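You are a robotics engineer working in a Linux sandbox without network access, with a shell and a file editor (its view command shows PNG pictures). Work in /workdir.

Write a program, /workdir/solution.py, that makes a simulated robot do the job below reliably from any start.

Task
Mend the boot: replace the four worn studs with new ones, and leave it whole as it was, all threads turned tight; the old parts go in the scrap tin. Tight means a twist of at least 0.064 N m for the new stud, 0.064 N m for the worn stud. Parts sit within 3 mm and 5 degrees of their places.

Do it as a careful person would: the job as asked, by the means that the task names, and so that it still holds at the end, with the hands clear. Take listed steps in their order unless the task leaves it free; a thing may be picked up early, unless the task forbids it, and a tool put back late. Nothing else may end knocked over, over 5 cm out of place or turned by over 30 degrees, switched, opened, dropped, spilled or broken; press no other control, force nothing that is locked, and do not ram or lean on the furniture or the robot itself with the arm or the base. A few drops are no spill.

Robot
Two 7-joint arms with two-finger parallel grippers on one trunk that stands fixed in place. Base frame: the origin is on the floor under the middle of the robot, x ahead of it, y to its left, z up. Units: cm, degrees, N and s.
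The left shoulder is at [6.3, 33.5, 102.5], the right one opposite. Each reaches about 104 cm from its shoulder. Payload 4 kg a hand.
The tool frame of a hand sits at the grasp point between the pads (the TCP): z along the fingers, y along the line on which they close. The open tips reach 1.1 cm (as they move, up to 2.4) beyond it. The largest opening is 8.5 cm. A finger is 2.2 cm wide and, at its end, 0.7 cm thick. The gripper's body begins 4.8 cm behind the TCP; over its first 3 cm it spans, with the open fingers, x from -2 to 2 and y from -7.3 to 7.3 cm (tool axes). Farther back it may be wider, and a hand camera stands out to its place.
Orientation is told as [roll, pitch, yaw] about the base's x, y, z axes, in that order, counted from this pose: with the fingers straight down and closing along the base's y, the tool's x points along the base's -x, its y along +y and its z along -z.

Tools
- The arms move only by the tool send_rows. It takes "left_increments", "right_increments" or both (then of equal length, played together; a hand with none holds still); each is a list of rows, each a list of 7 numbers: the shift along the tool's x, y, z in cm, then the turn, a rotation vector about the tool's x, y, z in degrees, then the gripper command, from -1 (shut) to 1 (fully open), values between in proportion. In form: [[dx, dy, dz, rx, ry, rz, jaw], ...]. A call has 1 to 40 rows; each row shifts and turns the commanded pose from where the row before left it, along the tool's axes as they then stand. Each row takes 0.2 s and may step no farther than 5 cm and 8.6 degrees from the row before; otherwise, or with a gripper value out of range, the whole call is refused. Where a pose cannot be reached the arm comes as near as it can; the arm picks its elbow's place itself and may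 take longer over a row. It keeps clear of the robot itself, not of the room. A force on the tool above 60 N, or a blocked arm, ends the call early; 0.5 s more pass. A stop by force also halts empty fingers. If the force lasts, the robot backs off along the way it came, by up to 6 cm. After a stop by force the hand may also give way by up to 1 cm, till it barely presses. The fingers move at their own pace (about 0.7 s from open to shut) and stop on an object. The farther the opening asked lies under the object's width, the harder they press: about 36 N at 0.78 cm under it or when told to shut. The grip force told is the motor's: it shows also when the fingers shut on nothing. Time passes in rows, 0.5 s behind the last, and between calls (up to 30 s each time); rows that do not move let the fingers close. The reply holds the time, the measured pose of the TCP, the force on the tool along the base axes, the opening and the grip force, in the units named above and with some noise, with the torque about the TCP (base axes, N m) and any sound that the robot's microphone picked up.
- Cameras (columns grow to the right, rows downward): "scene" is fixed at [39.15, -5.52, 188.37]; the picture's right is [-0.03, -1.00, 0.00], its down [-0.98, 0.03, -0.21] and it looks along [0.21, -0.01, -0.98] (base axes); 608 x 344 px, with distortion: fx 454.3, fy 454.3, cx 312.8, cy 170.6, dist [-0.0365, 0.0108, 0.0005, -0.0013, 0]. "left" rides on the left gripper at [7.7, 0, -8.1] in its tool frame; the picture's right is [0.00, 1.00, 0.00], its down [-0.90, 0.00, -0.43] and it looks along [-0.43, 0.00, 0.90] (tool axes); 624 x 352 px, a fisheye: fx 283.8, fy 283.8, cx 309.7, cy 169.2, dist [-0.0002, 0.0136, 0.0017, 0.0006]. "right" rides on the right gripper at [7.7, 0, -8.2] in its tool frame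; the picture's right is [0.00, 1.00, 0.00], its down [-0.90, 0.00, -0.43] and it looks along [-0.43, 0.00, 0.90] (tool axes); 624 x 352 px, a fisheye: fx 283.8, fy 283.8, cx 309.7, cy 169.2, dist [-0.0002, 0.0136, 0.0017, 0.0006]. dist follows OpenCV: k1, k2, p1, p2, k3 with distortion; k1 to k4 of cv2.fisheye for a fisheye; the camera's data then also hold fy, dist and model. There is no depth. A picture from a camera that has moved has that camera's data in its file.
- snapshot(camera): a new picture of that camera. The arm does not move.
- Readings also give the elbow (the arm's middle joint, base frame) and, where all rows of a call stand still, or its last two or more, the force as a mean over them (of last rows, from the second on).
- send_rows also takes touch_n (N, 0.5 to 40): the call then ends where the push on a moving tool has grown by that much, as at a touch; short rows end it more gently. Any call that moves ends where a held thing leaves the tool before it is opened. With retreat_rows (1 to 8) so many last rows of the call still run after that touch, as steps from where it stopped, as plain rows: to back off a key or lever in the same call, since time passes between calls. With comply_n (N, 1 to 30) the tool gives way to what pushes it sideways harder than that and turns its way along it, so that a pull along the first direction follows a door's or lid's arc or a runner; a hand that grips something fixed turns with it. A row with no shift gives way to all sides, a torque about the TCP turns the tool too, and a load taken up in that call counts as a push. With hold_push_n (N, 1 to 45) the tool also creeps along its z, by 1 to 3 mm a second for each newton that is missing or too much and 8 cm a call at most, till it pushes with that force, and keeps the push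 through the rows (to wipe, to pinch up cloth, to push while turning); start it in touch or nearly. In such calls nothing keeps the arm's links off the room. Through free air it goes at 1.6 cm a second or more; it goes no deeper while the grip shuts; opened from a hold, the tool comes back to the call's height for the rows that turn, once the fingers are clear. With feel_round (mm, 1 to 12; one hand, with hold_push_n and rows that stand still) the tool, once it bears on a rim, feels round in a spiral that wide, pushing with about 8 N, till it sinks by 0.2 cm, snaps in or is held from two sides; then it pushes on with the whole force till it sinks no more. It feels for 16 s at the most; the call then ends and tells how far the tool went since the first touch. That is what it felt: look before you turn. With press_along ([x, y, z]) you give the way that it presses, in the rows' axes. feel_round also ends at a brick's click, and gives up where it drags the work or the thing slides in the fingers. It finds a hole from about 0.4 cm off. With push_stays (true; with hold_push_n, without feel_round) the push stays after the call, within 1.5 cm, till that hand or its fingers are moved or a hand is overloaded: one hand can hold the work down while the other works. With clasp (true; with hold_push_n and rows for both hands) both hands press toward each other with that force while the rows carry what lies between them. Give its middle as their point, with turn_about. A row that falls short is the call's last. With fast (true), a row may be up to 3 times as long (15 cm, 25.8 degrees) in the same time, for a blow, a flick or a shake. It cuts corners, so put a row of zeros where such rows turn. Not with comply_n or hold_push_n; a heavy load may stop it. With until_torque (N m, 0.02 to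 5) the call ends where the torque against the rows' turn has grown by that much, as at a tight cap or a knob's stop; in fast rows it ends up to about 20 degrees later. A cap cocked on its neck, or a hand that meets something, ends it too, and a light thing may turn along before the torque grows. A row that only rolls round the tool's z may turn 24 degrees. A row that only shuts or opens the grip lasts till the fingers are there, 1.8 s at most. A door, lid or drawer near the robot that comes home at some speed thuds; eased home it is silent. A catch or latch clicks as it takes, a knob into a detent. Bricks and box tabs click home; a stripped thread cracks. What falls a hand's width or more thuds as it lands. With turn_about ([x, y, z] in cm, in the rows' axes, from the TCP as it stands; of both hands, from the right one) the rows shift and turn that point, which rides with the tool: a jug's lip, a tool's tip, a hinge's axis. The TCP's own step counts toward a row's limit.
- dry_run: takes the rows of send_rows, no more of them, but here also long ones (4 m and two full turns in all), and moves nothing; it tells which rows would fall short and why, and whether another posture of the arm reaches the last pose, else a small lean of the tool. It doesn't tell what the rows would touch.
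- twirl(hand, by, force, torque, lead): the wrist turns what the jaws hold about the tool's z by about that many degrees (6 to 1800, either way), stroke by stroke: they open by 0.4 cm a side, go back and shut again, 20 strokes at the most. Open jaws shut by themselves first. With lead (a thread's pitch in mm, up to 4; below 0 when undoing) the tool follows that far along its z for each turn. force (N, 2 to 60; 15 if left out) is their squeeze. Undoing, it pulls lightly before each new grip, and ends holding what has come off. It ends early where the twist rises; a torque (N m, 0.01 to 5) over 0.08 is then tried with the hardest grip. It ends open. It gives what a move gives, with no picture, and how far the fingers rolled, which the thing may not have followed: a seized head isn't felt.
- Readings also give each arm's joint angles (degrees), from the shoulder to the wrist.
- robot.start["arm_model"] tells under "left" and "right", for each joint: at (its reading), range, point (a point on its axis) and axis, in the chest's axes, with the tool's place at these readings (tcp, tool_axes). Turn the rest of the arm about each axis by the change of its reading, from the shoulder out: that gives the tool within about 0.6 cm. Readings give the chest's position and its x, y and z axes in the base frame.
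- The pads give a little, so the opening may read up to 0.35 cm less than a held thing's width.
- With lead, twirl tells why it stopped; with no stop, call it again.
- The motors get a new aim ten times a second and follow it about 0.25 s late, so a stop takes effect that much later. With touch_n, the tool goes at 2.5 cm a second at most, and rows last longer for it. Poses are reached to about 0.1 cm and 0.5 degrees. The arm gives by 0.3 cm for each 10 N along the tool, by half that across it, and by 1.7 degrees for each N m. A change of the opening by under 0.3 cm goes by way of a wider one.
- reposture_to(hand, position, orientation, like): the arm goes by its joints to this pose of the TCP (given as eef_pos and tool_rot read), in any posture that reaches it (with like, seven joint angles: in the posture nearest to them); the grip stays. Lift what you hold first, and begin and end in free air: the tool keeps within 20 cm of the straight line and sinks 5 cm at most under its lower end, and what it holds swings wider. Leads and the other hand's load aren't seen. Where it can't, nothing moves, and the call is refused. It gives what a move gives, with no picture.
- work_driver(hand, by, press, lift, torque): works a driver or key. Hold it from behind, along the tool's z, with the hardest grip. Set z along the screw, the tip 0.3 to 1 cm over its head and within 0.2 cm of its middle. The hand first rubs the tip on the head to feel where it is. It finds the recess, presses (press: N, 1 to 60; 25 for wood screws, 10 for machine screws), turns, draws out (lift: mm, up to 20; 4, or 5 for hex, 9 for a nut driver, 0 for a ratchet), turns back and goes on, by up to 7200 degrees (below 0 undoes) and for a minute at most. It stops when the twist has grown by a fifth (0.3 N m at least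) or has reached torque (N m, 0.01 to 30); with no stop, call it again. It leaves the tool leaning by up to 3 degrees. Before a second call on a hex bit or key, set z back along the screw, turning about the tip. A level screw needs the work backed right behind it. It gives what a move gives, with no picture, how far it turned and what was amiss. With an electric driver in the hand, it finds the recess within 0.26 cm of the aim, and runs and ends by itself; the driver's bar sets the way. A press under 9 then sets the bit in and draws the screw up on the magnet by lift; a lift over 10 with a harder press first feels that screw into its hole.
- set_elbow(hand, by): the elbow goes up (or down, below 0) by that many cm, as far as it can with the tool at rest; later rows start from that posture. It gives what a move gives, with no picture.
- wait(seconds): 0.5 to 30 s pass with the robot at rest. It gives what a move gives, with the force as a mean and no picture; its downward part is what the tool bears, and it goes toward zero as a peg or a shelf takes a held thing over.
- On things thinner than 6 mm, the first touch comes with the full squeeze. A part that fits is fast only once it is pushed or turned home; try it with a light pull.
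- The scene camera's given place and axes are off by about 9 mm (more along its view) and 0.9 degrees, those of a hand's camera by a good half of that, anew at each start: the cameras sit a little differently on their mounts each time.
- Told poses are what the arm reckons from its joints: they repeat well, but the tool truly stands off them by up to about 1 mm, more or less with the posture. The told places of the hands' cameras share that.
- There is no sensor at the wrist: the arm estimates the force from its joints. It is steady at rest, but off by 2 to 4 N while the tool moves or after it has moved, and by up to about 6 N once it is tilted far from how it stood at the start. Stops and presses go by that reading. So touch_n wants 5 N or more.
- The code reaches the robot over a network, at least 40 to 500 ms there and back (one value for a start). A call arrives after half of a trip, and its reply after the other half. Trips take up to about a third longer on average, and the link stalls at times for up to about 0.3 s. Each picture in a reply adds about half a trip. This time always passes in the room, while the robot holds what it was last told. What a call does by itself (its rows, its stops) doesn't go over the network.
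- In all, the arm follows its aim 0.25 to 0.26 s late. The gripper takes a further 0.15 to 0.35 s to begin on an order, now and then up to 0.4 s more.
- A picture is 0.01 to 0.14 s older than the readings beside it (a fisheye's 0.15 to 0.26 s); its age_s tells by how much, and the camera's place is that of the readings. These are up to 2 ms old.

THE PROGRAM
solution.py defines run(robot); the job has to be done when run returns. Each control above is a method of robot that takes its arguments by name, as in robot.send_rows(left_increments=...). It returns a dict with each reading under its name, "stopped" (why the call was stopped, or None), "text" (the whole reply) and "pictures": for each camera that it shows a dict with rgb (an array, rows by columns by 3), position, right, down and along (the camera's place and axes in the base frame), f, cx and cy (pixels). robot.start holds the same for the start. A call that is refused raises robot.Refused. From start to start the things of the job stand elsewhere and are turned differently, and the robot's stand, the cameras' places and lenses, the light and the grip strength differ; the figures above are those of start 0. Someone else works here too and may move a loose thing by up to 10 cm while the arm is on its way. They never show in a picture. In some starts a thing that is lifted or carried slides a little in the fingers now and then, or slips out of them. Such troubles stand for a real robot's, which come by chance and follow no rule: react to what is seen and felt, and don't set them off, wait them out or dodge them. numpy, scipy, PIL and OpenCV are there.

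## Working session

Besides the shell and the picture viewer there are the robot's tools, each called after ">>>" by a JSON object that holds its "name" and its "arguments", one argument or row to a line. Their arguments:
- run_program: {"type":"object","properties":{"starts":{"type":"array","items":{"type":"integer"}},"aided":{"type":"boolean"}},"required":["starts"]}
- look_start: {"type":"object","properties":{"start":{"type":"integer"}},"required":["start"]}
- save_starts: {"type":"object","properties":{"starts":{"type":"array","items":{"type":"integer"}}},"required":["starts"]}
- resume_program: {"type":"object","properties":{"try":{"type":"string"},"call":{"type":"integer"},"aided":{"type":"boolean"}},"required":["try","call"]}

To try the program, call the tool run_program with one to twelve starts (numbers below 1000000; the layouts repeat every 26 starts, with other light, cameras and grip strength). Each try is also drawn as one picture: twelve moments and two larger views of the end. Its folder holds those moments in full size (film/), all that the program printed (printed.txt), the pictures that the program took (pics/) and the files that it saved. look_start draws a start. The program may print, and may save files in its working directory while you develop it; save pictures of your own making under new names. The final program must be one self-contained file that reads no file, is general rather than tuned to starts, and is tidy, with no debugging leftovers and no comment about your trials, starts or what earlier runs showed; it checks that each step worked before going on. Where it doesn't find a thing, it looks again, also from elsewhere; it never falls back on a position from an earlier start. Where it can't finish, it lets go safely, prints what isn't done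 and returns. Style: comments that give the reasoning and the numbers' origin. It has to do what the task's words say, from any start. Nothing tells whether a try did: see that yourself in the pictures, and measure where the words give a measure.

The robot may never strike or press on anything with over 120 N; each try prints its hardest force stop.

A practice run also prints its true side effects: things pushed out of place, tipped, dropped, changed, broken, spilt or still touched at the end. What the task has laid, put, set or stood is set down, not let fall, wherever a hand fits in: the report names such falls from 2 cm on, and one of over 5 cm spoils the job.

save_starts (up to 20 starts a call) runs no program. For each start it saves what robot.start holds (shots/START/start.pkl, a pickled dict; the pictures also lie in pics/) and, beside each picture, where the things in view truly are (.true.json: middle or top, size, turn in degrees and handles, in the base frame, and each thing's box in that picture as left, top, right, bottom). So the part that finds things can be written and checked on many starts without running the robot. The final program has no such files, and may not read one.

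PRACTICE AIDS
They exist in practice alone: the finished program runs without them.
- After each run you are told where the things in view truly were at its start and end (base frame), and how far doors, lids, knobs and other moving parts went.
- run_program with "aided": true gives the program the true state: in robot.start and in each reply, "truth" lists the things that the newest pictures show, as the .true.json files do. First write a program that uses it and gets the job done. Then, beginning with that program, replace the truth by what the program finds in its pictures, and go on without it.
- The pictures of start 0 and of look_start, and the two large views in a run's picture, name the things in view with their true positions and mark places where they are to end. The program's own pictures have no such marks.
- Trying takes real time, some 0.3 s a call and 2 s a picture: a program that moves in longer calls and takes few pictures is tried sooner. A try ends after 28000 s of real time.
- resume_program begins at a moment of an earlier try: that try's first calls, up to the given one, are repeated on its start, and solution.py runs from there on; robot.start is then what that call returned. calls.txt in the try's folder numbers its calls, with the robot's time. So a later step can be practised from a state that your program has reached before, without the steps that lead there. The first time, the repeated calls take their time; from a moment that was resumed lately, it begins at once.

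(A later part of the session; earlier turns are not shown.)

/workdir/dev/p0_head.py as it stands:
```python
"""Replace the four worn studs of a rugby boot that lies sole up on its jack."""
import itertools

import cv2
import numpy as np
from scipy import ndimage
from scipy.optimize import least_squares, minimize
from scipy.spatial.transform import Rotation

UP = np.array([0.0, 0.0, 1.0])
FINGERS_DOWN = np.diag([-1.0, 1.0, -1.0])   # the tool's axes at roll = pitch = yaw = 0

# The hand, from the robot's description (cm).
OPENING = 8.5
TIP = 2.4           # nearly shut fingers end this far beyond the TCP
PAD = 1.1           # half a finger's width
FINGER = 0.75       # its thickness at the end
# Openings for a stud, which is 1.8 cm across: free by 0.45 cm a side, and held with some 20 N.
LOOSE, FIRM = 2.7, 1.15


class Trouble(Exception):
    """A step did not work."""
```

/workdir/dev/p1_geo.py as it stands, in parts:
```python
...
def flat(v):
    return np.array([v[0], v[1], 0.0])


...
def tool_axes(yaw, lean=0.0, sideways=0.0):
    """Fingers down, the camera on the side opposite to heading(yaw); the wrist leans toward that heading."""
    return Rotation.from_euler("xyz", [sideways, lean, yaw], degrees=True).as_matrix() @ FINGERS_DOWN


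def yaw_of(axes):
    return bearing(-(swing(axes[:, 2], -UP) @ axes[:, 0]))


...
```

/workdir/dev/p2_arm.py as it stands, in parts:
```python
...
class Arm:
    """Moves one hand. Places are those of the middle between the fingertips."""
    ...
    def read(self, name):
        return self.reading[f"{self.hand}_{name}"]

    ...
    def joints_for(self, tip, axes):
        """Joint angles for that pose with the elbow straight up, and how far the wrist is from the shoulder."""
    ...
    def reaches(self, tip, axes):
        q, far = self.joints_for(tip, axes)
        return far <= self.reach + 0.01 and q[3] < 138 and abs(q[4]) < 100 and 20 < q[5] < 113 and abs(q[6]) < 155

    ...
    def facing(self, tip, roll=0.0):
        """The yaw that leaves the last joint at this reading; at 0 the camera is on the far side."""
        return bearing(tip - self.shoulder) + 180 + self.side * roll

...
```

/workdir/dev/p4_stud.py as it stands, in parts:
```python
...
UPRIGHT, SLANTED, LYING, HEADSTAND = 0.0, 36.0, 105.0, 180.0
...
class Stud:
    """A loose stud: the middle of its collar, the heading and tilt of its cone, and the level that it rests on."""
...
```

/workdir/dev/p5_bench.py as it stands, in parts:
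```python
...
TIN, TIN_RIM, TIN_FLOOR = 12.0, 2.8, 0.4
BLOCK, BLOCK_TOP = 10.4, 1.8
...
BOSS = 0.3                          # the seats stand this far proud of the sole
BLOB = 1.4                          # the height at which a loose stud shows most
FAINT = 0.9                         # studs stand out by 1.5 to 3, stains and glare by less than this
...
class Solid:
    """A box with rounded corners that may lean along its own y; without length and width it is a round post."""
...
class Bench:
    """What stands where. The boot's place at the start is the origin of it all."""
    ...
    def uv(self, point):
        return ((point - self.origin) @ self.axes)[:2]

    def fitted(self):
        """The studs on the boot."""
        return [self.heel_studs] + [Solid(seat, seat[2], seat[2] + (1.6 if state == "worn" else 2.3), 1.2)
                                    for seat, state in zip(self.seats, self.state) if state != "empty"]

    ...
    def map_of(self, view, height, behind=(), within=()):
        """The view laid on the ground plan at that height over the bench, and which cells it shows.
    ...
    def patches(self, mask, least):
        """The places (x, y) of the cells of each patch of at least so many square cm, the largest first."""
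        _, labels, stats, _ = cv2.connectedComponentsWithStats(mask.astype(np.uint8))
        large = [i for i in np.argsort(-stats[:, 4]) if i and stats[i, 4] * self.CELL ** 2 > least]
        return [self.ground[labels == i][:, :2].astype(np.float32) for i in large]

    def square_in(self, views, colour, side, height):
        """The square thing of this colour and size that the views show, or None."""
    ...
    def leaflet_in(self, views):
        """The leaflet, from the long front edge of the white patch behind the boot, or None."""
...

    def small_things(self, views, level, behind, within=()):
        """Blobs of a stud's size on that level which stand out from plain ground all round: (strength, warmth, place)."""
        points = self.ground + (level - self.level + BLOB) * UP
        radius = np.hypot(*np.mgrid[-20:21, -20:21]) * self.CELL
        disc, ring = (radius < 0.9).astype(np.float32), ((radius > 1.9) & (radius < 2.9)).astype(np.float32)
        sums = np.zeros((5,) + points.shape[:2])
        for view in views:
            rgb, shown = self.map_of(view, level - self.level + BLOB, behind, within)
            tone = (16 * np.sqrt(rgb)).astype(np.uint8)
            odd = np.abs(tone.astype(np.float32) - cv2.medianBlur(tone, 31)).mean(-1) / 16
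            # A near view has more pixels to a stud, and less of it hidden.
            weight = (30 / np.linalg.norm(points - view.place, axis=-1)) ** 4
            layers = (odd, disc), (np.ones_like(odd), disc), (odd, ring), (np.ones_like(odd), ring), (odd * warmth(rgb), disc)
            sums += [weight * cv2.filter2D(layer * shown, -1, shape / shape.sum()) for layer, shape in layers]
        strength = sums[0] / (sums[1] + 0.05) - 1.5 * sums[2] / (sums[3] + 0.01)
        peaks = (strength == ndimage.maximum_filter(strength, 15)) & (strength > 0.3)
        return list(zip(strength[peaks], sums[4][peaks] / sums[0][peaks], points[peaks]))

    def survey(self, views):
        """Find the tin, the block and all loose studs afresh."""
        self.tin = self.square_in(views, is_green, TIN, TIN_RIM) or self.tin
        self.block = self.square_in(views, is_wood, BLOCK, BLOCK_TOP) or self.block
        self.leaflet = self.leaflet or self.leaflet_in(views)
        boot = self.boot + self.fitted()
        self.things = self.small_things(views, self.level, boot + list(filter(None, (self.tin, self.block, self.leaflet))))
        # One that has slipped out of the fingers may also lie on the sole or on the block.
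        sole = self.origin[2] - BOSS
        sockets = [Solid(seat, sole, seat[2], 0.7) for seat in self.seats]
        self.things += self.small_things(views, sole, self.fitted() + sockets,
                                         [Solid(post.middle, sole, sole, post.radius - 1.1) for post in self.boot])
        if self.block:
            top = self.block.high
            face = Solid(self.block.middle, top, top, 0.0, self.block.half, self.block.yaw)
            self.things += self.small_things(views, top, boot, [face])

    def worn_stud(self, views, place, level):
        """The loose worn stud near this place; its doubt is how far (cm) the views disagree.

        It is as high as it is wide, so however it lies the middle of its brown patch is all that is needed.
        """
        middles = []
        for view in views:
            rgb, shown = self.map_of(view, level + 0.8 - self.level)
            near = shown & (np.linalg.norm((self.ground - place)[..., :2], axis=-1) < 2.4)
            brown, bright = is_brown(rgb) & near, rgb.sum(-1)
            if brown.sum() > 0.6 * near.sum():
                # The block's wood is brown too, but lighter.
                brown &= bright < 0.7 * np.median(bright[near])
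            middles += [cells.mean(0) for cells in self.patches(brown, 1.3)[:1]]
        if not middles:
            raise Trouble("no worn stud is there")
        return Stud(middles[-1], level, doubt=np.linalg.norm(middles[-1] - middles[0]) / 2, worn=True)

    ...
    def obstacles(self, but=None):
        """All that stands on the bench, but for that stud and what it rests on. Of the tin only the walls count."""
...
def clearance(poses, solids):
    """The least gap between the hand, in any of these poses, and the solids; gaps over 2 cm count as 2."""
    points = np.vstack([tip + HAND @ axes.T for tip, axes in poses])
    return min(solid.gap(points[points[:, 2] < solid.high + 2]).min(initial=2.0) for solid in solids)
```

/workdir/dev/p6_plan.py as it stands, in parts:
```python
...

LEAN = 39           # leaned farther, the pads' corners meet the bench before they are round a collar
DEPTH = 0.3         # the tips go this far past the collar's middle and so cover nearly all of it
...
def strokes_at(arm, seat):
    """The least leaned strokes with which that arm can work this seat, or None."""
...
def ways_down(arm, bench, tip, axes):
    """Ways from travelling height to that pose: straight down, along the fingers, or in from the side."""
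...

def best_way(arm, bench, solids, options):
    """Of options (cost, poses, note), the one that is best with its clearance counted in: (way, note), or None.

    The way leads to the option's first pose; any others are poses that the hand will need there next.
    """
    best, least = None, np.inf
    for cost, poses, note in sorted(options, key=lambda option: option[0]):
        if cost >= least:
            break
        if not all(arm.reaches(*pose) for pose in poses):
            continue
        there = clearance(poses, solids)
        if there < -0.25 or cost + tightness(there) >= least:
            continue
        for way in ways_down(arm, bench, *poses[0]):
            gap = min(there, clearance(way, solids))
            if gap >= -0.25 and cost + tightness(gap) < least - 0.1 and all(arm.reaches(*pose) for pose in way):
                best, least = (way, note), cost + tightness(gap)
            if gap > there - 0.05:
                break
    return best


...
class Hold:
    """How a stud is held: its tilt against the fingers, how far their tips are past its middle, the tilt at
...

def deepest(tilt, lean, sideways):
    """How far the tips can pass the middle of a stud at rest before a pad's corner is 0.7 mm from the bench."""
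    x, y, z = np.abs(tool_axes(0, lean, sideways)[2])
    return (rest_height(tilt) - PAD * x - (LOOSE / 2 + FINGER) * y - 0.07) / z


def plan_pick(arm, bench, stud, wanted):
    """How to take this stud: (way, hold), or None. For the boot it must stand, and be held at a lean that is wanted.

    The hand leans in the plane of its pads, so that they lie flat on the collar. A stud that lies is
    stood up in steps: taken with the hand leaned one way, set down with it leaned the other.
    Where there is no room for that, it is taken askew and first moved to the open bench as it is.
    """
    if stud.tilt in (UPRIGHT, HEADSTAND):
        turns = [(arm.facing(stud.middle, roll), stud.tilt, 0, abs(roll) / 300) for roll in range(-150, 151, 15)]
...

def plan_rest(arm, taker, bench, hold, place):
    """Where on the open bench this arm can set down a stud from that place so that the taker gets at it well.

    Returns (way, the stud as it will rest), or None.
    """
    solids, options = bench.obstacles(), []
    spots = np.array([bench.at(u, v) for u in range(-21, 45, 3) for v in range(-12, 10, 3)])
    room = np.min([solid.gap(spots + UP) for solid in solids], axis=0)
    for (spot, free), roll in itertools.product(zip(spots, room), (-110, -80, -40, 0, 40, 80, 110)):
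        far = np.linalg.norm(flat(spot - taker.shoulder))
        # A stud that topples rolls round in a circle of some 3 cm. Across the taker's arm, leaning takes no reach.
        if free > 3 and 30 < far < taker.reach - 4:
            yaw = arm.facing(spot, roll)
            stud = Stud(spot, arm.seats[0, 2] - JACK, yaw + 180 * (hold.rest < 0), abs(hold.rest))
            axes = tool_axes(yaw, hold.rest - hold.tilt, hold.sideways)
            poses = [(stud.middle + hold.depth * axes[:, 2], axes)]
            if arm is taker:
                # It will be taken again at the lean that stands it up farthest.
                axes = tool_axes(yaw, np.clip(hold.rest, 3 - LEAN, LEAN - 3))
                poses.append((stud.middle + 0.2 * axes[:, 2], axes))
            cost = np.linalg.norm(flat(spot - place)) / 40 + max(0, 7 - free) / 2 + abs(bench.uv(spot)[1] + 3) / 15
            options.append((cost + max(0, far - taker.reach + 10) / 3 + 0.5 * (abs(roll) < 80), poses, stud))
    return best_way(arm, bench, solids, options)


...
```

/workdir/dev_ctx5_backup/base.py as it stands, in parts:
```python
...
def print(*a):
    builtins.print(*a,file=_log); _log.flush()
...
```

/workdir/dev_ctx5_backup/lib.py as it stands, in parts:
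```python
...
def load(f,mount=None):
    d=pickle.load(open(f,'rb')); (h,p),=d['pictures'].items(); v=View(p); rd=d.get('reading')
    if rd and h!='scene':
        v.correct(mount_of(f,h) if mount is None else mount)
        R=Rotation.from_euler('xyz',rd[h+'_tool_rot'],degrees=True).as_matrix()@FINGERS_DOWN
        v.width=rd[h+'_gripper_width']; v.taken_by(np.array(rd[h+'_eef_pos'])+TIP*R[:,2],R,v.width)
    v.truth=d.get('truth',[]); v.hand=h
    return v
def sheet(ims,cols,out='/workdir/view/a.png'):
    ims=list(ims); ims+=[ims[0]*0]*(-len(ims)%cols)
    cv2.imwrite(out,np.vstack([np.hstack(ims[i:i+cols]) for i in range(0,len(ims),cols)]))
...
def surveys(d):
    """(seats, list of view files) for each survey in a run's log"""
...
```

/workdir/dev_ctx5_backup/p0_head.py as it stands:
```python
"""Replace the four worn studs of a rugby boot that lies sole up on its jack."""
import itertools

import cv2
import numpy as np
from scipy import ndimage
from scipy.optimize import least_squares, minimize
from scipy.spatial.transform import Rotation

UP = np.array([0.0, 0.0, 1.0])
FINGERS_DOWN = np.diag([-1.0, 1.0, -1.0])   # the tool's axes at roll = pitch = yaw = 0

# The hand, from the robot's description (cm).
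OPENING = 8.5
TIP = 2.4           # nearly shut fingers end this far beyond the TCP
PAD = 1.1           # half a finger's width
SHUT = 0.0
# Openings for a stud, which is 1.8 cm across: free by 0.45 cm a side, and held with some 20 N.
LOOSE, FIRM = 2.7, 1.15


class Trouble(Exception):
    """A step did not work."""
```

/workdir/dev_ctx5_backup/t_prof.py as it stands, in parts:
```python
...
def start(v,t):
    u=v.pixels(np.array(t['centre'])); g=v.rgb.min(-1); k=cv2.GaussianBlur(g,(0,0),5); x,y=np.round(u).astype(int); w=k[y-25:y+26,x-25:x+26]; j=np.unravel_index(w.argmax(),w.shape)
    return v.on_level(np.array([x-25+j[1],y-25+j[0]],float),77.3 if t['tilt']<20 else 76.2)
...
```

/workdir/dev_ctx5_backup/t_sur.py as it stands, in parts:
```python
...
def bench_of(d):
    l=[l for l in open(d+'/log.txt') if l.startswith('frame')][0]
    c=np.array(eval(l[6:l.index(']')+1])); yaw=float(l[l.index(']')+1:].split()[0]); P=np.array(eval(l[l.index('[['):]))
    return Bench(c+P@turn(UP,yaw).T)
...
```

View /workdir/view/a.png

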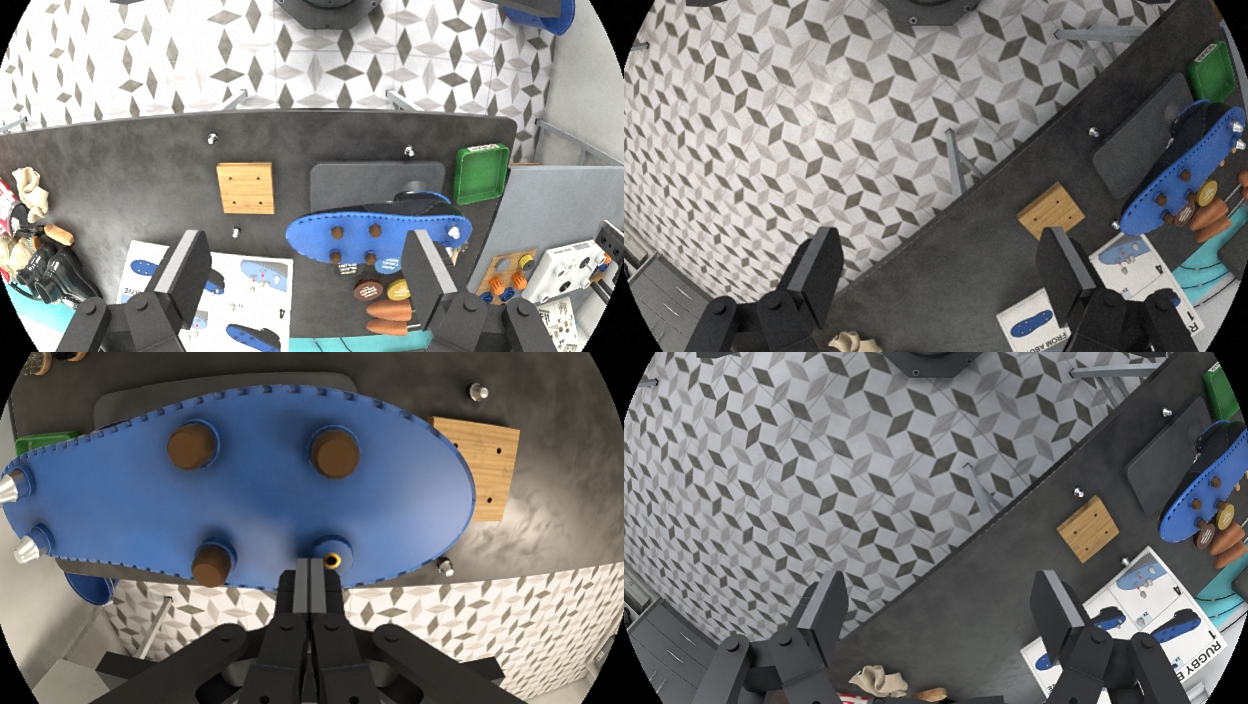

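```bash
cd /workdir; cat > dev/t_plan.py <<'E'
exec(open('/workdir/dev/lib.py').read())
exec(open('/workdir/dev/t_sur.py').read().split('ims=[]')[0].split('\n',1)[1])
class R: pass
def scenes(pats):
  for d in sorted(sum((glob.glob('runs/'+p) for p in pats),[])):
    if '013_' in d:
        F=sorted(glob.glob(d+'/v*.pkl'))[-6:]
        if len(F)<6: continue
        B=bench_of(d)
    else:
        seats,F=surveys(d)[0]; B=Bench(seats)
    V=[load(f) for f in F]; B.survey(V); r=R(); r.start=pickle.load(open(d+'/start.pkl','rb'))
    T={(x['name'],tuple(x['centre'])):x for v in V for x in v.truth if 'centre' in x}
    x=[x for (n,p),x in T.items() if n=='scrap tin'][0]; B.tin=Solid([*x['centre'][:2],B.level],B.level,B.level+2.8,0,[6,6],x['yaw'])
    arms=[Arm(r,h) for h in ('right','left')]
    for a in arms: a.seats=B.seats
    yield d,B,T,arms
if __name__=='__main__':
  for d,B,T,arms in scenes(sys.argv[1:]):
    S={a:[strokes_at(a,s) for s in B.seats] for a in arms}
    s=f"{int(d.split('start')[1])%26:2d} {[''.join('-' if s is None else str(s.lean//3) for s in S[a]) for a in arms]} {[round(np.linalg.norm(flat(B.origin-a.shoulder))) for a in arms]} ^{[round(float(t[0]),1) for t in B.things if t[2][2]>B.level+2]}"
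    taker=min((a for a in arms if any(S[a])),key=lambda a:sum(30 if s is None else s.lean for s in S[a])); w=max(s.lean for s in S[taker] if s)
    for n,q in T:
        if n=='new stud' and q[2]<80:
            t=time.time(); st=Stud(q,B.level)
            for a in sorted(arms,key=lambda a:a is not taker):
                p=plan_pick(a,B,st,(w,) if a is taker else ())
                if p: break
            if p and p[1].ready and clearance(p[0],B.obstacles(st))>.5: continue
            s+=f" ({B.uv(st.middle)[0]:.0f},{B.uv(st.middle)[1]:.0f})"+(f"{a.hand[0]}{-p[1].tilt:.0f},{p[1].sideways:.0f}/{clearance(p[0],B.obstacles(st)):.1f}" if p else 'NONE')
            if p and not p[1].ready:
                q=plan_rest(a,taker,B,p[1],st.middle); s+='>'+(str(B.uv(q[1].middle).round().astype(int)) if q else 'NONE')
            s+=f' {time.time()-t:.0f}s'
    print(s,flush=True)
E
(python3 dev/t_plan.py '013_*' > /tmp/a.txt 2>&1 &  python3 dev/t_plan.py '014_*' > /tmp/b.txt 2>&1; wait); cat /tmp/a.txt /tmp/b.txt
```

```text
 1 ['0000', '4---'] [65, 75] ^[0.4, 0.3, 0.5, 1.0, 0.9, 0.4, 1.6, 1.4, 0.3, 0.6, 0.6, 2.5, 1.9, 1.8, 2.2] (24,6)r-0,0/-0.0 2s (26,-5)r-0,0/-0.0 2s (10,4)r-30,8/-0.2>[36 -3] 3s
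 2 ['0300', '0-4-'] [67, 72] ^[1.0, 1.3, 1.3, 1.2, 1.3, 0.9, 0.7, 2.2, 3.1, 0.5, 1.8, 2.6] (9,-8)r-18,0/0.9>[33 -3] 2s (12,5)NONE 4s
 5 ['0000', '0000'] [63, 58] ^[0.3, 0.6, 0.5, 0.4, 0.4, 0.7, 1.4, 0.4, 1.0, 2.0, 3.2, 1.9, 2.1] (-10,-10)r-9,0/1.0>[42 -3] 1s (10,4)r-24,8/-0.0>[42 -3] 4s
 7 ['----', '0000'] [87, 37] ^[0.8, 0.9, 0.7, 0.6, 1.1, 0.7, 0.8, 0.5, 0.6, 1.8, 2.5, 0.4, 2.0, 1.8] (3,11)l-6,0/0.9>[33 -3] 0s (-9,-10)r-21,0/1.8>[33 -6] 2s
11 ['0400', '0000'] [67, 63] ^[0.4, 0.8, 0.4, 0.4, 1.0, 1.2, 1.6, 2.4, 1.0, 2.4, 0.9, 0.4, 2.8, 3.0, 1.5, 2.1] (24,10)l24,0/0.7>[ 18 -12] 1s (19,9)l15,0/1.2>[ 18 -12] 1s (10,10)r-6,0/1.2>[  3 -12] 3s
15 ['0000', '043-'] [60, 71] ^[0.6, 0.6, 0.4, 0.9, 1.4, 1.1, 1.7, 0.6, 0.6, 1.6, 2.7, 2.0, 2.0]
18 ['----', '0000'] [84, 42] ^[0.7, 0.4, 0.7, 0.3, 0.9, 0.3, 0.5, 0.5, 0.7, 1.3, 0.4, 0.9, 2.0, 3.0, 1.9, 1.9] (5,11)l-0,0/0.3 0s (3,-10)l-12,0/1.1>[33 -9] 1s (-0,11)l-0,0/0.1 0s
21 ['0300', '0-4-'] [67, 72] ^[0.6, 0.8, 0.7, 0.8, 0.8, 0.5, 0.8, 2.1, 3.1, 0.5, 2.1, 2.3] (-6,-11)r-6,0/1.1>[42 -3] 1s
23 ['0400', '0000'] [67, 63] ^[0.4, 0.9, 0.8, 0.3, 0.8, 0.6, 1.0, 0.6, 0.7, 2.7, 3.0, 1.9, 2.4] (27,0)l12,-8/0.2>[  6 -12] 2s (16,11)l18,0/1.4>[  6 -12] 1s (-2,10)NONE 5s
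24 ['----', '0000'] [88, 50] ^[0.4, 1.9, 0.7, 0.4, 0.6, 0.9, 0.5, 0.9, 0.6, 1.8, 2.7, 0.6, 2.0, 1.7] (4,12)l-0,0/0.4 0s (13,5)l9,0/0.2>[ 21 -12] 3s (31,5)l6,0/2.0>[ 21 -12] 0s
12 ['0000', '3---'] [58, 74] ^[0.4, 1.4, 1.4, 1.4, 2.3, 1.7, 0.8, 0.4, 0.5, 0.6, 0.6, 0.4, 1.3, 1.5, 2.1, 1.8, 2.2]
19 ['0000', '044-'] [60, 71] ^[0.3, 0.4, 1.8, 1.3, 1.2, 1.0, 0.6, 0.5, 0.4, 1.0, 1.1, 0.4, 1.5, 0.5, 1.8, 2.0, 1.6, 1.8] (11,-8)r12,0/0.2>[42 -3] 2s
 0 ['0000', '0002'] [64, 65] ^[0.3, 0.3, 0.4, 0.8, 0.7, 1.0, 1.2, 0.4, 1.0, 0.5, 0.8, 0.5, 0.7, 1.1, 1.4, 2.2, 1.7, 1.7, 1.8] (3,11)r-18,-8/0.9>[39 -3] 2s
 3 ['0000', '----'] [63, 78] ^[0.5, 0.5, 0.4, 2.1, 0.7, 1.2, 0.7, 0.5, 0.4, 0.9, 0.6, 1.5, 1.0, 0.6, 1.0, 2.3, 2.1, 0.3, 0.5, 1.7, 2.3] (11,8)r-12,0/0.2>[39 -3] 2s (2,11)NONE 3s
 8 ['0000', '4---'] [65, 75] ^[0.5, 1.1, 0.9, 1.0, 0.5, 0.4, 0.5, 1.0, 2.9, 1.7, 2.5, 2.1] (15,11)r3,0/2.0>[33 -3] 0s (10,6)r24,-8/0.3>[33 -3] 3s
10 ['0000', '0002'] [64, 65] ^[1.2, 0.6, 0.5, 1.3, 1.3, 0.4, 0.6, 0.8, 0.3, 1.0, 1.3, 2.0, 2.6, 0.3, 0.5, 2.0, 2.5] (12,-5)NONE 7s (9,7)r-21,0/0.3>[33 -3] 2s
13 ['0000', '0000'] [60, 61] ^[0.3, 0.5, 1.5, 1.4, 0.3, 0.8, 0.5, 0.7, 1.2, 0.5, 0.8, 1.1, 1.7, 2.3, 1.8, 1.9] (1,9)r-12,-8/0.3>[39 -3] 3s
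25 ['0000', '0000'] [60, 61] ^[0.6, 0.3, 0.9, 1.0, 0.6, 0.9, 0.4, 1.2, 2.9, 1.8, 2.3, 2.0] (-12,-10)r-12,0/0.9>[33 -3] 1s
```

```bash
cd /workdir; cat > dev/t1.py <<'E'
__name__='x'
exec(open('/workdir/dev/t_plan.py').read())
ims=[]
for d,B,T,arms in scenes(['014_start62','014_start12']):
    print([(round(float(t[0]),1),*B.uv(t[2]).round(1).tolist()) for t in B.things if t[2][2]>B.level+2])
    V=[load(f) for f in surveys(d)[0][1]]
    top=B.block.high; face=Solid(B.block.middle,top,top,0.,B.block.half,B.block.yaw)
    for v in V[-3:]:
        rgb,sh=B.map_of(v,3.2,B.boot+B.fitted(),[face]); im=rgb[...,::-1].astype(np.uint8).copy(); im[~sh]//=2; ims.append(cv2.resize(im[::-1,330:490][100:240],None,fx=2,fy=2))
sheet(ims,3)
E
python3 dev/t1.py
```

```text
[(0.4, -0.5, -5.0), (1.4, -11.1, -3.6), (1.4, -13.1, -3.5), (1.4, 5.7, -2.4), (2.3, -5.3, -2.0), (1.7, -0.5, -1.8), (0.8, -17.4, -0.8), (0.4, 3.7, -0.5), (0.5, -20.0, 2.5), (0.6, 2.5, 3.7), (0.6, -14.3, 4.8), (0.4, 5.2, 4.9), (1.3, -6.0, 5.4), (1.5, 13.8, -6.5), (2.1, 24.1, -6.5), (1.8, 24.1, 4.0), (2.2, 14.4, 4.2)]
[(1.2, -10.8, -4.1), (0.6, -19.4, -2.7), (0.5, -5.1, -2.4), (1.3, 5.2, -2.4), (1.3, -0.2, -1.2), (0.4, -19.8, 2.4), (0.6, -0.2, 3.9), (0.8, -13.7, 4.6), (0.3, 5.4, 4.8), (1.0, -3.5, 5.1), (1.3, -6.5, 5.2), (2.0, 14.1, -6.8), (2.6, 24.1, -6.0), (0.3, 16.6, 0.6), (0.5, 22.3, 1.8), (2.0, 24.1, 4.0), (2.5, 14.2, 4.3)]
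```

View /workdir/view/a.png

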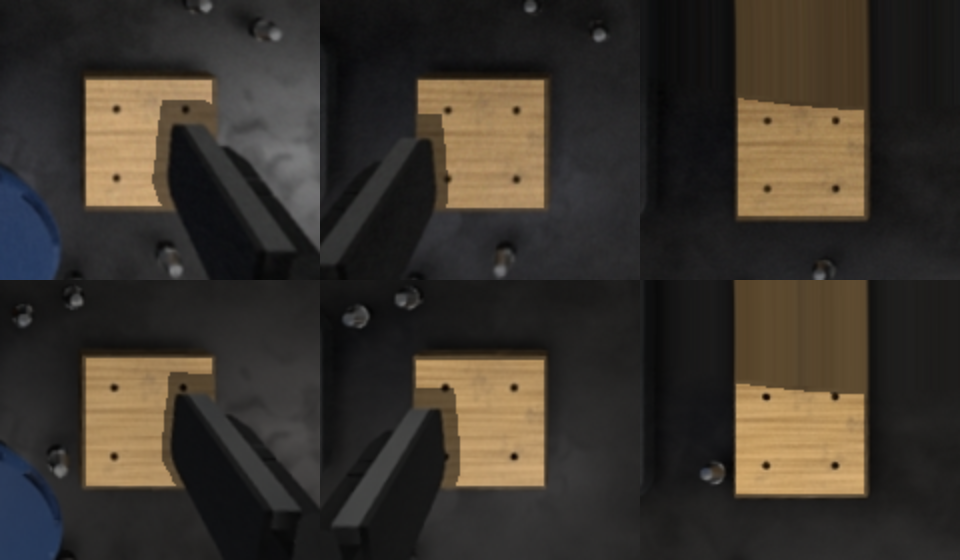

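```bash
cd /workdir; python3 - <<'E'
p='/workdir/dev/p5_bench.py'; s=open(p).read()
s=s.replace('''    def small_things(self, views, level, behind, within=()):
        """Blobs of a stud's size on that level which stand out from plain ground all round: (strength, warmth, place)."""
        points = self.ground + (level - self.level + BLOB) * UP
''','''    def small_things(self, views, behind):
        """Blobs of a stud's size that stand out from plain bench all round: (strength, warmth, place)."""
        points = self.ground + BLOB * UP
''')
s=s.replace("rgb, shown = self.map_of(view, level - self.level + BLOB, behind, within)","rgb, shown = self.map_of(view, BLOB, behind)")
old=s[s.index('    def survey(self, views):'):s.index('    def worn_stud(')]
new='''    def things_on(self, views, faces, colour, behind):
        """Patches of a stud's size on these level faces which in most views are not of their colour, or much darker."""
        level, odd, seen = faces[0].high + BLOB, 0, 0
        for view in views:
            rgb, shown = self.map_of(view, level - self.level, behind, faces)
            bright = rgb.sum(-1)
            plain = colour(rgb) & (bright > 0.6 * np.median(bright[shown] if shown.any() else bright))
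            odd, seen = odd + (shown & ~plain), seen + shown
        return [(2 * FAINT, 0.0, np.append(cells.mean(0), level)) for cells in self.patches(odd > 0.55 * seen, 1.0)]

    def survey(self, views):
        """Find the tin, the block and all loose studs afresh."""
        self.tin = self.square_in(views, is_green, TIN, TIN_RIM) or self.tin
        self.block = self.square_in(views, is_wood, BLOCK, BLOCK_TOP) or self.block
        self.leaflet = self.leaflet or self.leaflet_in(views)
        boot = self.boot + self.fitted()
        self.things = self.small_things(views, boot + list(filter(None, (self.tin, self.block, self.leaflet))))
        # A stud that has slipped out of the fingers may also lie on the sole or on the block.
        sole = self.origin[2] - BOSS
        faces = [Solid(post.middle, sole, sole, post.radius - 1.1) for post in self.boot]
        self.things += self.things_on(views, faces, is_blue, self.fitted() + [Solid(p, p[2], p[2], 0.5) for p in self.seats])
        if self.block:
            face = Solid(self.block.middle, self.block.high, self.block.high, 0.0, self.block.half, self.block.yaw)
            self.things += self.things_on(views, [face], is_wood, boot)

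'''
s=s.replace(old,new); open(p,'w').write(s)
E
(python3 dev/t_plan.py '013_*' > /tmp/a.txt 2>&1 &  python3 dev/t_plan.py '014_*' > /tmp/b.txt 2>&1; wait); cat /tmp/a.txt /tmp/b.txt
```

```text
 1 ['0000', '4---'] [65, 75] ^[1.8] (26,-5)r-0,0/0.4 0s (10,4)r-33,0/0.2>[36 -3] 4s
 2 ['0300', '0-4-'] [67, 72] ^[1.8, 1.8, 1.8] (9,-8)r-18,0/0.9>[33 -3] 2s (12,5)r18,0/0.3>[33 -3] 2s
 5 ['0000', '0000'] [63, 58] ^[1.8] (-10,-10)r-9,0/1.0>[42 -3] 1s (10,4)r-27,0/0.5>[42 -3] 3s
 7 ['----', '0000'] [87, 37] ^[1.8] (3,11)l-6,0/0.9>[33 -3] 1s (-9,-10)r-21,0/1.8>[33 -6] 3s
11 ['0400', '0000'] [67, 63] ^[1.8] (24,10)l24,0/1.3>[ 18 -12] 1s (19,9)l15,0/1.4>[ 18 -12] 1s (10,10)r-6,0/1.2>[  3 -12] 3s
15 ['0000', '043-'] [60, 71] ^[1.8]
18 ['----', '0000'] [84, 42] ^[1.8] (5,11)l-0,0/0.3 0s (3,-10)l-12,0/1.1>[30 -9] 1s (-0,11)l-0,0/0.1 0s
21 ['0300', '0-4-'] [67, 72] ^[] (-6,-11)r-6,0/1.1>[42 -3] 1s
23 ['0400', '0000'] [67, 63] ^[1.8] (27,0)l18,0/0.7>[  6 -12] 1s (16,11)l18,0/1.4>[  6 -12] 1s (-2,10)NONE 5s
24 ['----', '0000'] [88, 50] ^[] (4,12)l-0,0/0.4 0s (13,5)l9,0/0.2>[ 21 -12] 2s (31,5)l6,0/2.0>[ 21 -12] 0s
12 ['0000', '3---'] [58, 74] ^[1.8]
19 ['0000', '044-'] [60, 71] ^[] (11,-8)r-18,0/1.0>[42 -3] 1s
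 0 ['0000', '0002'] [64, 65] ^[1.8, 1.8, 1.8] (3,11)r-18,-8/0.9>[39 -3] 2s
 3 ['0000', '----'] [63, 78] ^[] (11,8)r-15,0/0.8>[39 -3] 1s (2,11)NONE 3s
 8 ['0000', '4---'] [65, 75] ^[] (15,11)r3,0/2.0>[33 -3] 0s (10,6)r-33,0/1.1>[33 -3] 2s
10 ['0000', '0002'] [64, 65] ^[] (12,-5)r12,8/-0.0>[33 -3] 4s (9,7)r-24,0/0.7>[33 -3] 2s
13 ['0000', '0000'] [60, 61] ^[] (1,9)r-12,-8/0.3>[39 -3] 3s
25 ['0000', '0000'] [60, 61] ^[] (-12,-10)r-12,0/0.9>[33 -3] 1s
```

```bash
cd /workdir; cat > dev/t1.py <<'E'
__name__='x'
exec(open('/workdir/dev/t_plan.py').read())
for d,B,T,arms in scenes(['013_start28','014_start52','013_start49','014_start55','013_start31']):
    print(d,[B.uv(t[2]).round(1).tolist() for t in B.things if t[2][2]>B.level+2])
    if d[-2:] not in('49','55'): continue
    q=min((q for n,q in T if n=='new stud' and q[2]<80),key=lambda q:np.linalg.norm(B.uv(q)-[0,10])); st=Stud(q,B.level); S=B.obstacles(st)
    print(q,B.uv(st.middle),B.yaw)
    for a in arms:
        out=[]
        for roll,lean,side in itertools.product(range(-150,151,10),range(-48,49,3),range(-24,25,4)):
            dep=min(.45,deepest(0,lean,side))
            if dep<0: continue
            ax=tool_axes(a.facing(st.middle,roll),lean,side); tip=st.middle+dep*ax[:,2]
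            qq,far=a.joints_for(tip,ax)
            if far>a.reach+1.0: continue
            out.append((round(clearance([(tip,ax)],S),2),roll,lean,side,round(dep,2),round(far-a.reach,1),qq.round().tolist()))
        out.sort(reverse=True); print(a.hand,len(out))
        for o in out[:4]: print('  ',*o)
E
python3 dev/t1.py | sed 's/np.float64//g'
```

```text
runs/013_start28 [[4.9, -1.1], [-7.2, -2.2], [1.3, 1.0]]
runs/013_start31 [[-7.2, -2.1]]
runs/013_start49 [[-7.5, -2.1]]
(71.5, 6.2, 76.3) [-2.139  9.559] -89.97976206324014
right 2967
   0.27 70 48 4 0.1 -2.7 [12.0, 77.0, 0.0, 38.0, -53.0, 69.0, 109.0]
   0.17 70 48 0 0.24 -0.3 [12.0, 83.0, 0.0, 25.0, -50.0, 78.0, 102.0]
   0.03 80 42 8 0.04 -1.1 [14.0, 79.0, 0.0, 30.0, -45.0, 73.0, 108.0]
   -0.0 70 45 4 0.14 -2.7 [13.0, 76.0, 0.0, 38.0, -49.0, 68.0, 107.0]
left 4572
   0.21 -50 -21 16 0.05 0.5 [11.0, 80.0, 0.0, 17.0, -25.0, 89.0, -40.0]
   0.19 10 3 24 0.08 0.7 [11.0, 81.0, 0.0, 15.0, -23.0, 91.0, 22.0]
   0.18 -10 -6 24 0.02 0.8 [11.0, 81.0, 0.0, 14.0, -24.0, 91.0, 0.0]
   0.1 -20 -9 20 0.11 0.4 [12.0, 79.0, 0.0, 18.0, -21.0, 89.0, -10.0]
runs/014_start52 [[5.1, 2.9], [5.9, -0.1], [-13.6, 2.9]]
runs/014_start55 []
(77.7, -18.1, 76.3) [ 2.021 10.763] -90.3023160304106
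right 3846
   0.36 -80 -27 -12 0.11 -1.4 [-1.0, 75.0, 0.0, 32.0, -30.0, 75.0, -62.0]
   0.31 -80 -30 -12 0.06 -0.8 [-2.0, 77.0, 0.0, 28.0, -33.0, 78.0, -61.0]
   0.19 100 27 8 0.25 0.8 [-0.0, 82.0, 0.0, 14.0, -28.0, 87.0, 112.0]
   0.17 -120 -48 0 0.24 -7.5 [-8.0, 70.0, 0.0, 57.0, -58.0, 59.0, -66.0]
left 392
   -2.5 40 48 4 0.1 0.7 [21.0, 87.0, 0.0, 14.0, -48.0, 60.0, 74.0]
   -2.5 -140 -48 -4 0.1 0.7 [21.0, 87.0, 0.0, 14.0, -48.0, 60.0, -106.0]
   -2.54 50 45 -4 0.14 0.9 [22.0, 88.0, 0.0, 11.0, -43.0, 61.0, 76.0]
   -2.54 -130 -45 4 0.14 0.9 [22.0, 88.0, 0.0, 11.0, -43.0, 61.0, -104.0]
```

```bash
cd /workdir; python3 - <<'E'
p='/workdir/dev/p6_plan.py'; s=open(p).read()
old=s[s.index('def plan_pick('):s.index('def plan_rest(')]
new='''def grasps(arm, stud, wanted, skews, sideways_leans):
    """The options for taking a stud; to go straight on to the boot it must stand and be held at a wanted lean.

    A stud that lies is stood up in steps: taken with the hand leaned one way, set down with it leaned
    the other. One that can only be taken askew, or leaned very far, is first moved as it is.
    """
    if stud.tilt in (UPRIGHT, HEADSTAND):
        turns = [(arm.facing(stud.middle, roll), stud.tilt, 0, abs(roll) / 300) for roll in range(-150, 151, 10)]
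    else:
        turns = [(stud.toward + flip + skew, sign * stud.tilt, skew, 0) for flip, sign in ((0, 1), (180, -1)) for skew in skews]
    # Beyond -42 degrees the camera comes down on the bench, beyond 54 the gripper's body.
    for lean, sideways in itertools.product(range(-42, 55, 3), sideways_leans):
        for yaw, tilt, skew, cost in turns:
            rests = [sign * rest for rest in (UPRIGHT, SLANTED, LYING) for sign in (1, -1)
                     if rest < abs(tilt) and abs(sign * rest - tilt + lean) <= LEAN and not (skew or sideways)]
            hold = Hold(tilt - lean, DEPTH, (rests + [tilt])[0], sideways)
            if stud.worn:
                hold.ready, hold.depth = bool(wanted), min(0.8, deepest(tilt, lean, sideways))
                cost += (abs(lean) + abs(sideways)) / 20
            elif tilt == UPRIGHT and lean in wanted and not sideways:
                hold.ready = True
            else:
                hold.depth = min(0.45, deepest(tilt, lean, sideways), deepest(hold.rest, hold.rest - hold.tilt, sideways))
                cost += 3 + abs(hold.rest) / 20 + max(abs(lean), abs(hold.rest - hold.tilt)) / 20
                cost += abs(skew) / 25 + abs(sideways) / 8
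            if hold.depth > 0.08:
                axes = tool_axes(yaw, lean, sideways)
                yield cost, [(stud.middle + hold.depth * axes[:, 2], axes)], hold


def plan_pick(arm, bench, stud, wanted):
    """How to take this stud: (way, hold), or None. If there is room, the pads are to lie flat on its collar."""
    solids = bench.obstacles(but=stud)
    return (best_way(arm, bench, solids, grasps(arm, stud, wanted, [0], [0]), least_gap=0.2)
            or best_way(arm, bench, solids, grasps(arm, stud, wanted, (0, -12, 12, -25, 25), range(-16, 17, 4))))


'''
s=s.replace(old,new)
s=s.replace("def best_way(arm, bench, solids, options):","def best_way(arm, bench, solids, options, least_gap=-0.25):").replace("if there < -0.25 or","if there < least_gap or").replace("if gap >= -0.25 and","if gap >= least_gap and")
s=s.replace('''def deepest(tilt, lean, sideways):''','''@functools.cache
def deepest(tilt, lean, sideways):''')
s=s.replace("LEAN = 39           # leaned farther, the pads' corners meet the bench before they are round a collar","LEAN = 39           # leaned farther, the pads' corners meet the bench before they are well round a collar")
open(p,'w').write(s)
p='/workdir/dev/p0_head.py'; s=open(p).read(); s=s.replace("import itertools","import functools\nimport itertools"); open(p,'w').write(s)
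E
cat > dev/t1.py <<'E'
__name__='x'
exec(open('/workdir/dev/t_plan.py').read())
ims=[]
for d,B,T,arms in scenes(['014_start52','014_start12']):
    V=[load(f) for f in surveys(d)[0][1]]
    sole=B.origin[2]-BOSS; faces = [Solid(post.middle, sole, sole, post.radius - 1.1) for post in B.boot]
    for v in [V[i] for i in (2,3,4)]:
        rgb,sh=B.map_of(v,sole+BLOB-B.level,B.fitted(),faces); im=rgb[...,::-1].astype(np.uint8).copy(); im[~sh]//=3; ims.append(cv2.resize(im[::-1,120:370][120:215],None,fx=1.6,fy=1.6))
sheet(ims,3)
E
python3 dev/t1.py; (python3 dev/t_plan.py '013_*' > /tmp/a.txt 2>&1 &  python3 dev/t_plan.py '014_*' > /tmp/b.txt 2>&1; wait); cat /tmp/a.txt /tmp/b.txt | cut -d']' -f1,4-
```

```text
 1 ['0000', '4---'] (26,-5)r-0,0/0.3 0s (10,4)r-33,0/0.5>[36 -3] 3s
 2 ['0300', '0-4-'] (9,-8)r-18,0/0.9>[33 -3] 2s (12,5)r18,0/0.3>[33 -3] 3s
 5 ['0000', '0000'] (-10,-10)r-9,0/1.0>[42 -3] 1s (10,4)r-27,0/0.5>[42 -3] 3s
 7 ['----', '0000'] (3,11)l-6,0/0.9>[33 -3] 1s (-9,-10)l-42,-4/0.3>[33 -3] 12s
11 ['0400', '0000'] (24,10)l24,0/1.2>[ 18 -12] 1s (19,9)l15,0/1.4>[ 18 -12] 0s (10,10)l54,0/0.3>[ 18 -12] 2s
15 ['0000', '043-']
18 ['----', '0000'] (5,11)l-0,0/0.4 0s (3,-10)l-12,0/1.1>[30 -9] 1s (-0,11)l-6,0/1.0>[30 -6] 0s
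21 ['0300', '0-4-'] (-6,-11)r-6,0/1.1>[42 -3] 1s
23 ['0400', '0000'] (27,0)l15,0/0.3>[  6 -12] 1s (16,11)l18,0/1.4>[  6 -12] 1s (-2,10)r48,0/-0.1>[ -3 -12] 28s
24 ['----', '0000'] (4,12)l-0,0/0.4 0s (13,5)l15,0/0.4>[ 21 -12] 3s (31,5)l6,0/2.0>[ 21 -12] 0s
12 ['0000', '3---']
19 ['0000', '044-'] (11,-8)r-15,0/1.1>[42 -3] 2s
 0 ['0000', '0002'] (3,11)r33,0/0.8>[39 -3] 2s
 3 ['0000', '----'] (11,8)r-15,0/0.8>[39 -3] 1s (2,11)NONE 16s
 8 ['0000', '4---'] (15,11)r3,0/2.0>[33 -3] 0s (10,6)r-33,0/1.1>[33 -3] 2s
10 ['0000', '0002'] (12,-5)r-6,-12/0.2>[33 -3] 23s (9,7)r-21,0/0.5>[33 -3] 2s
13 ['0000', '0000'] (1,9)r-12,-8/0.3>[39 -3] 13s
25 ['0000', '0000'] (-12,-10)r-12,0/1.3>[33 -3] 2s
```

View /workdir/view/a.png

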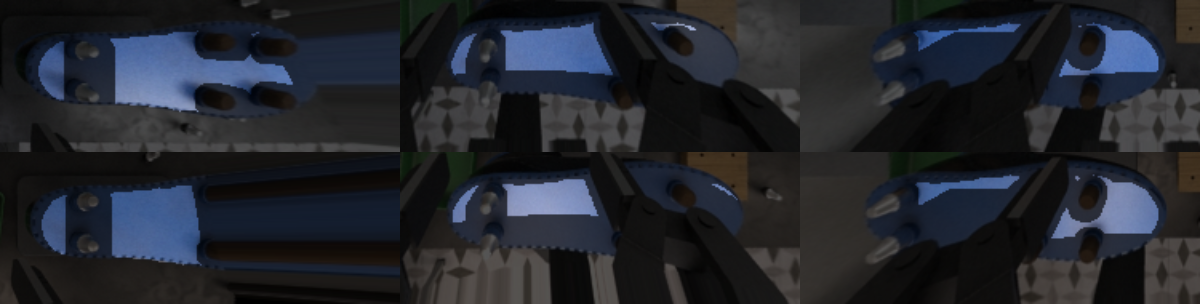

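```bash
cd /workdir; cat > dev/t1.py <<'E'
__name__='x'
exec(open('/workdir/dev/t_plan.py').read())
for d,B,T,arms in scenes(['013_start49','014_start55']):
    q=min((q for n,q in T if n=='new stud' and q[2]<80),key=lambda q:np.linalg.norm(B.uv(q)-[0,10])); st=Stud(q,B.level); S=B.obstacles(st)
    a=arms[0]; L=B.leaflet; print(d,L and B.uv(L.middle-20*L.axes[:,0]-7*L.axes[:,1]).round(1))
    O=[(clearance(p,S),c,p,h) for c,p,h in grasps(a,st,(0,),[0],range(-16,17,4)) if a.reaches(*p[0])]
    O.sort(key=lambda o:-o[0])
    for g,c,p,h in O[:5]:
        s=f"{g:.2f} lean {-h.tilt} side {h.sideways} yaw {yaw_of(p[0][1]):.0f} dep {h.depth:.2f}:"
        for w in ways_down(a,B,*p[0]):
            G=[[clearance([x],[so]) for so in S] for x in w]; i,j=np.unravel_index(np.argmin(G),np.shape(G))
            s+=f" [{np.min(G):.1f} z{w[i][0][2]:.0f} {B.uv(S[j].middle).round()} {all(a.reaches(*x) for x in w)}]"
        print(s)
E
python3 dev/t1.py
```

```text
runs/013_start49 [12.  14.5]
0.37 lean 54.0 side 0 yaw -79 dep 0.15: [-1.6 z83 [ 3. -0.] True] [-0.6 z80 [32. 22.] True] [-3.1 z79 [32. 22.] True]
0.36 lean 54.0 side 0 yaw -89 dep 0.15: [-2.5 z83 [ 3. -0.] True] [-0.6 z79 [ 6. -0.] True] [-2.3 z79 [32. 22.] True]
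0.34 lean 51.0 side 0 yaw -79 dep 0.20: [-1.7 z83 [ 3. -0.] True] [-0.2 z81 [32. 22.] True] [-2.6 z79 [32. 22.] True]
0.30 lean 51.0 side 0 yaw -89 dep 0.20: [-2.5 z82 [ 3. -0.] True] [-0.9 z81 [ 6. -0.] True] [-1.9 z79 [32. 22.] True]
0.27 lean 48.0 side 4 yaw -81 dep 0.10: [-2.2 z82 [ 3. -0.] True] [-0.7 z79 [ 6. -0.] True] [-1.8 z79 [32. 22.] True]
runs/014_start55 [ 8.6 14. ]
0.36 lean -27.0 side -12 yaw 109 dep 0.11: [-1.3 z82 [ 6. -0.] True] [-0.7 z80 [ 6. -0.] True] [-4.8 z79 [28. 23.] True]
-0.03 lean -15.0 side -12 yaw 120 dep 0.29: [-1.3 z81 [ 6. -0.] True] [-1.1 z80 [ 6. -0.] True] [-4.9 z79 [28. 23.] True]
-0.06 lean 54.0 side 0 yaw -108 dep 0.15: [-2.5 z80 [ 6. -0.] True] [-0.3 z78 [ 6. -0.] True] [-5.2 z79 [28. 23.] True]
-0.08 lean 51.0 side 0 yaw -108 dep 0.20: [-2.4 z82 [ 6. -0.] True] [-0.9 z81 [ 6. -0.] True] [-4.9 z79 [28. 23.] True]
-0.12 lean -24.0 side -12 yaw 109 dep 0.15: [-1.4 z80 [ 6. -0.] True] [-1.1 z80 [ 6. -0.] True] [-4.5 z79 [28. 23.] True]
```

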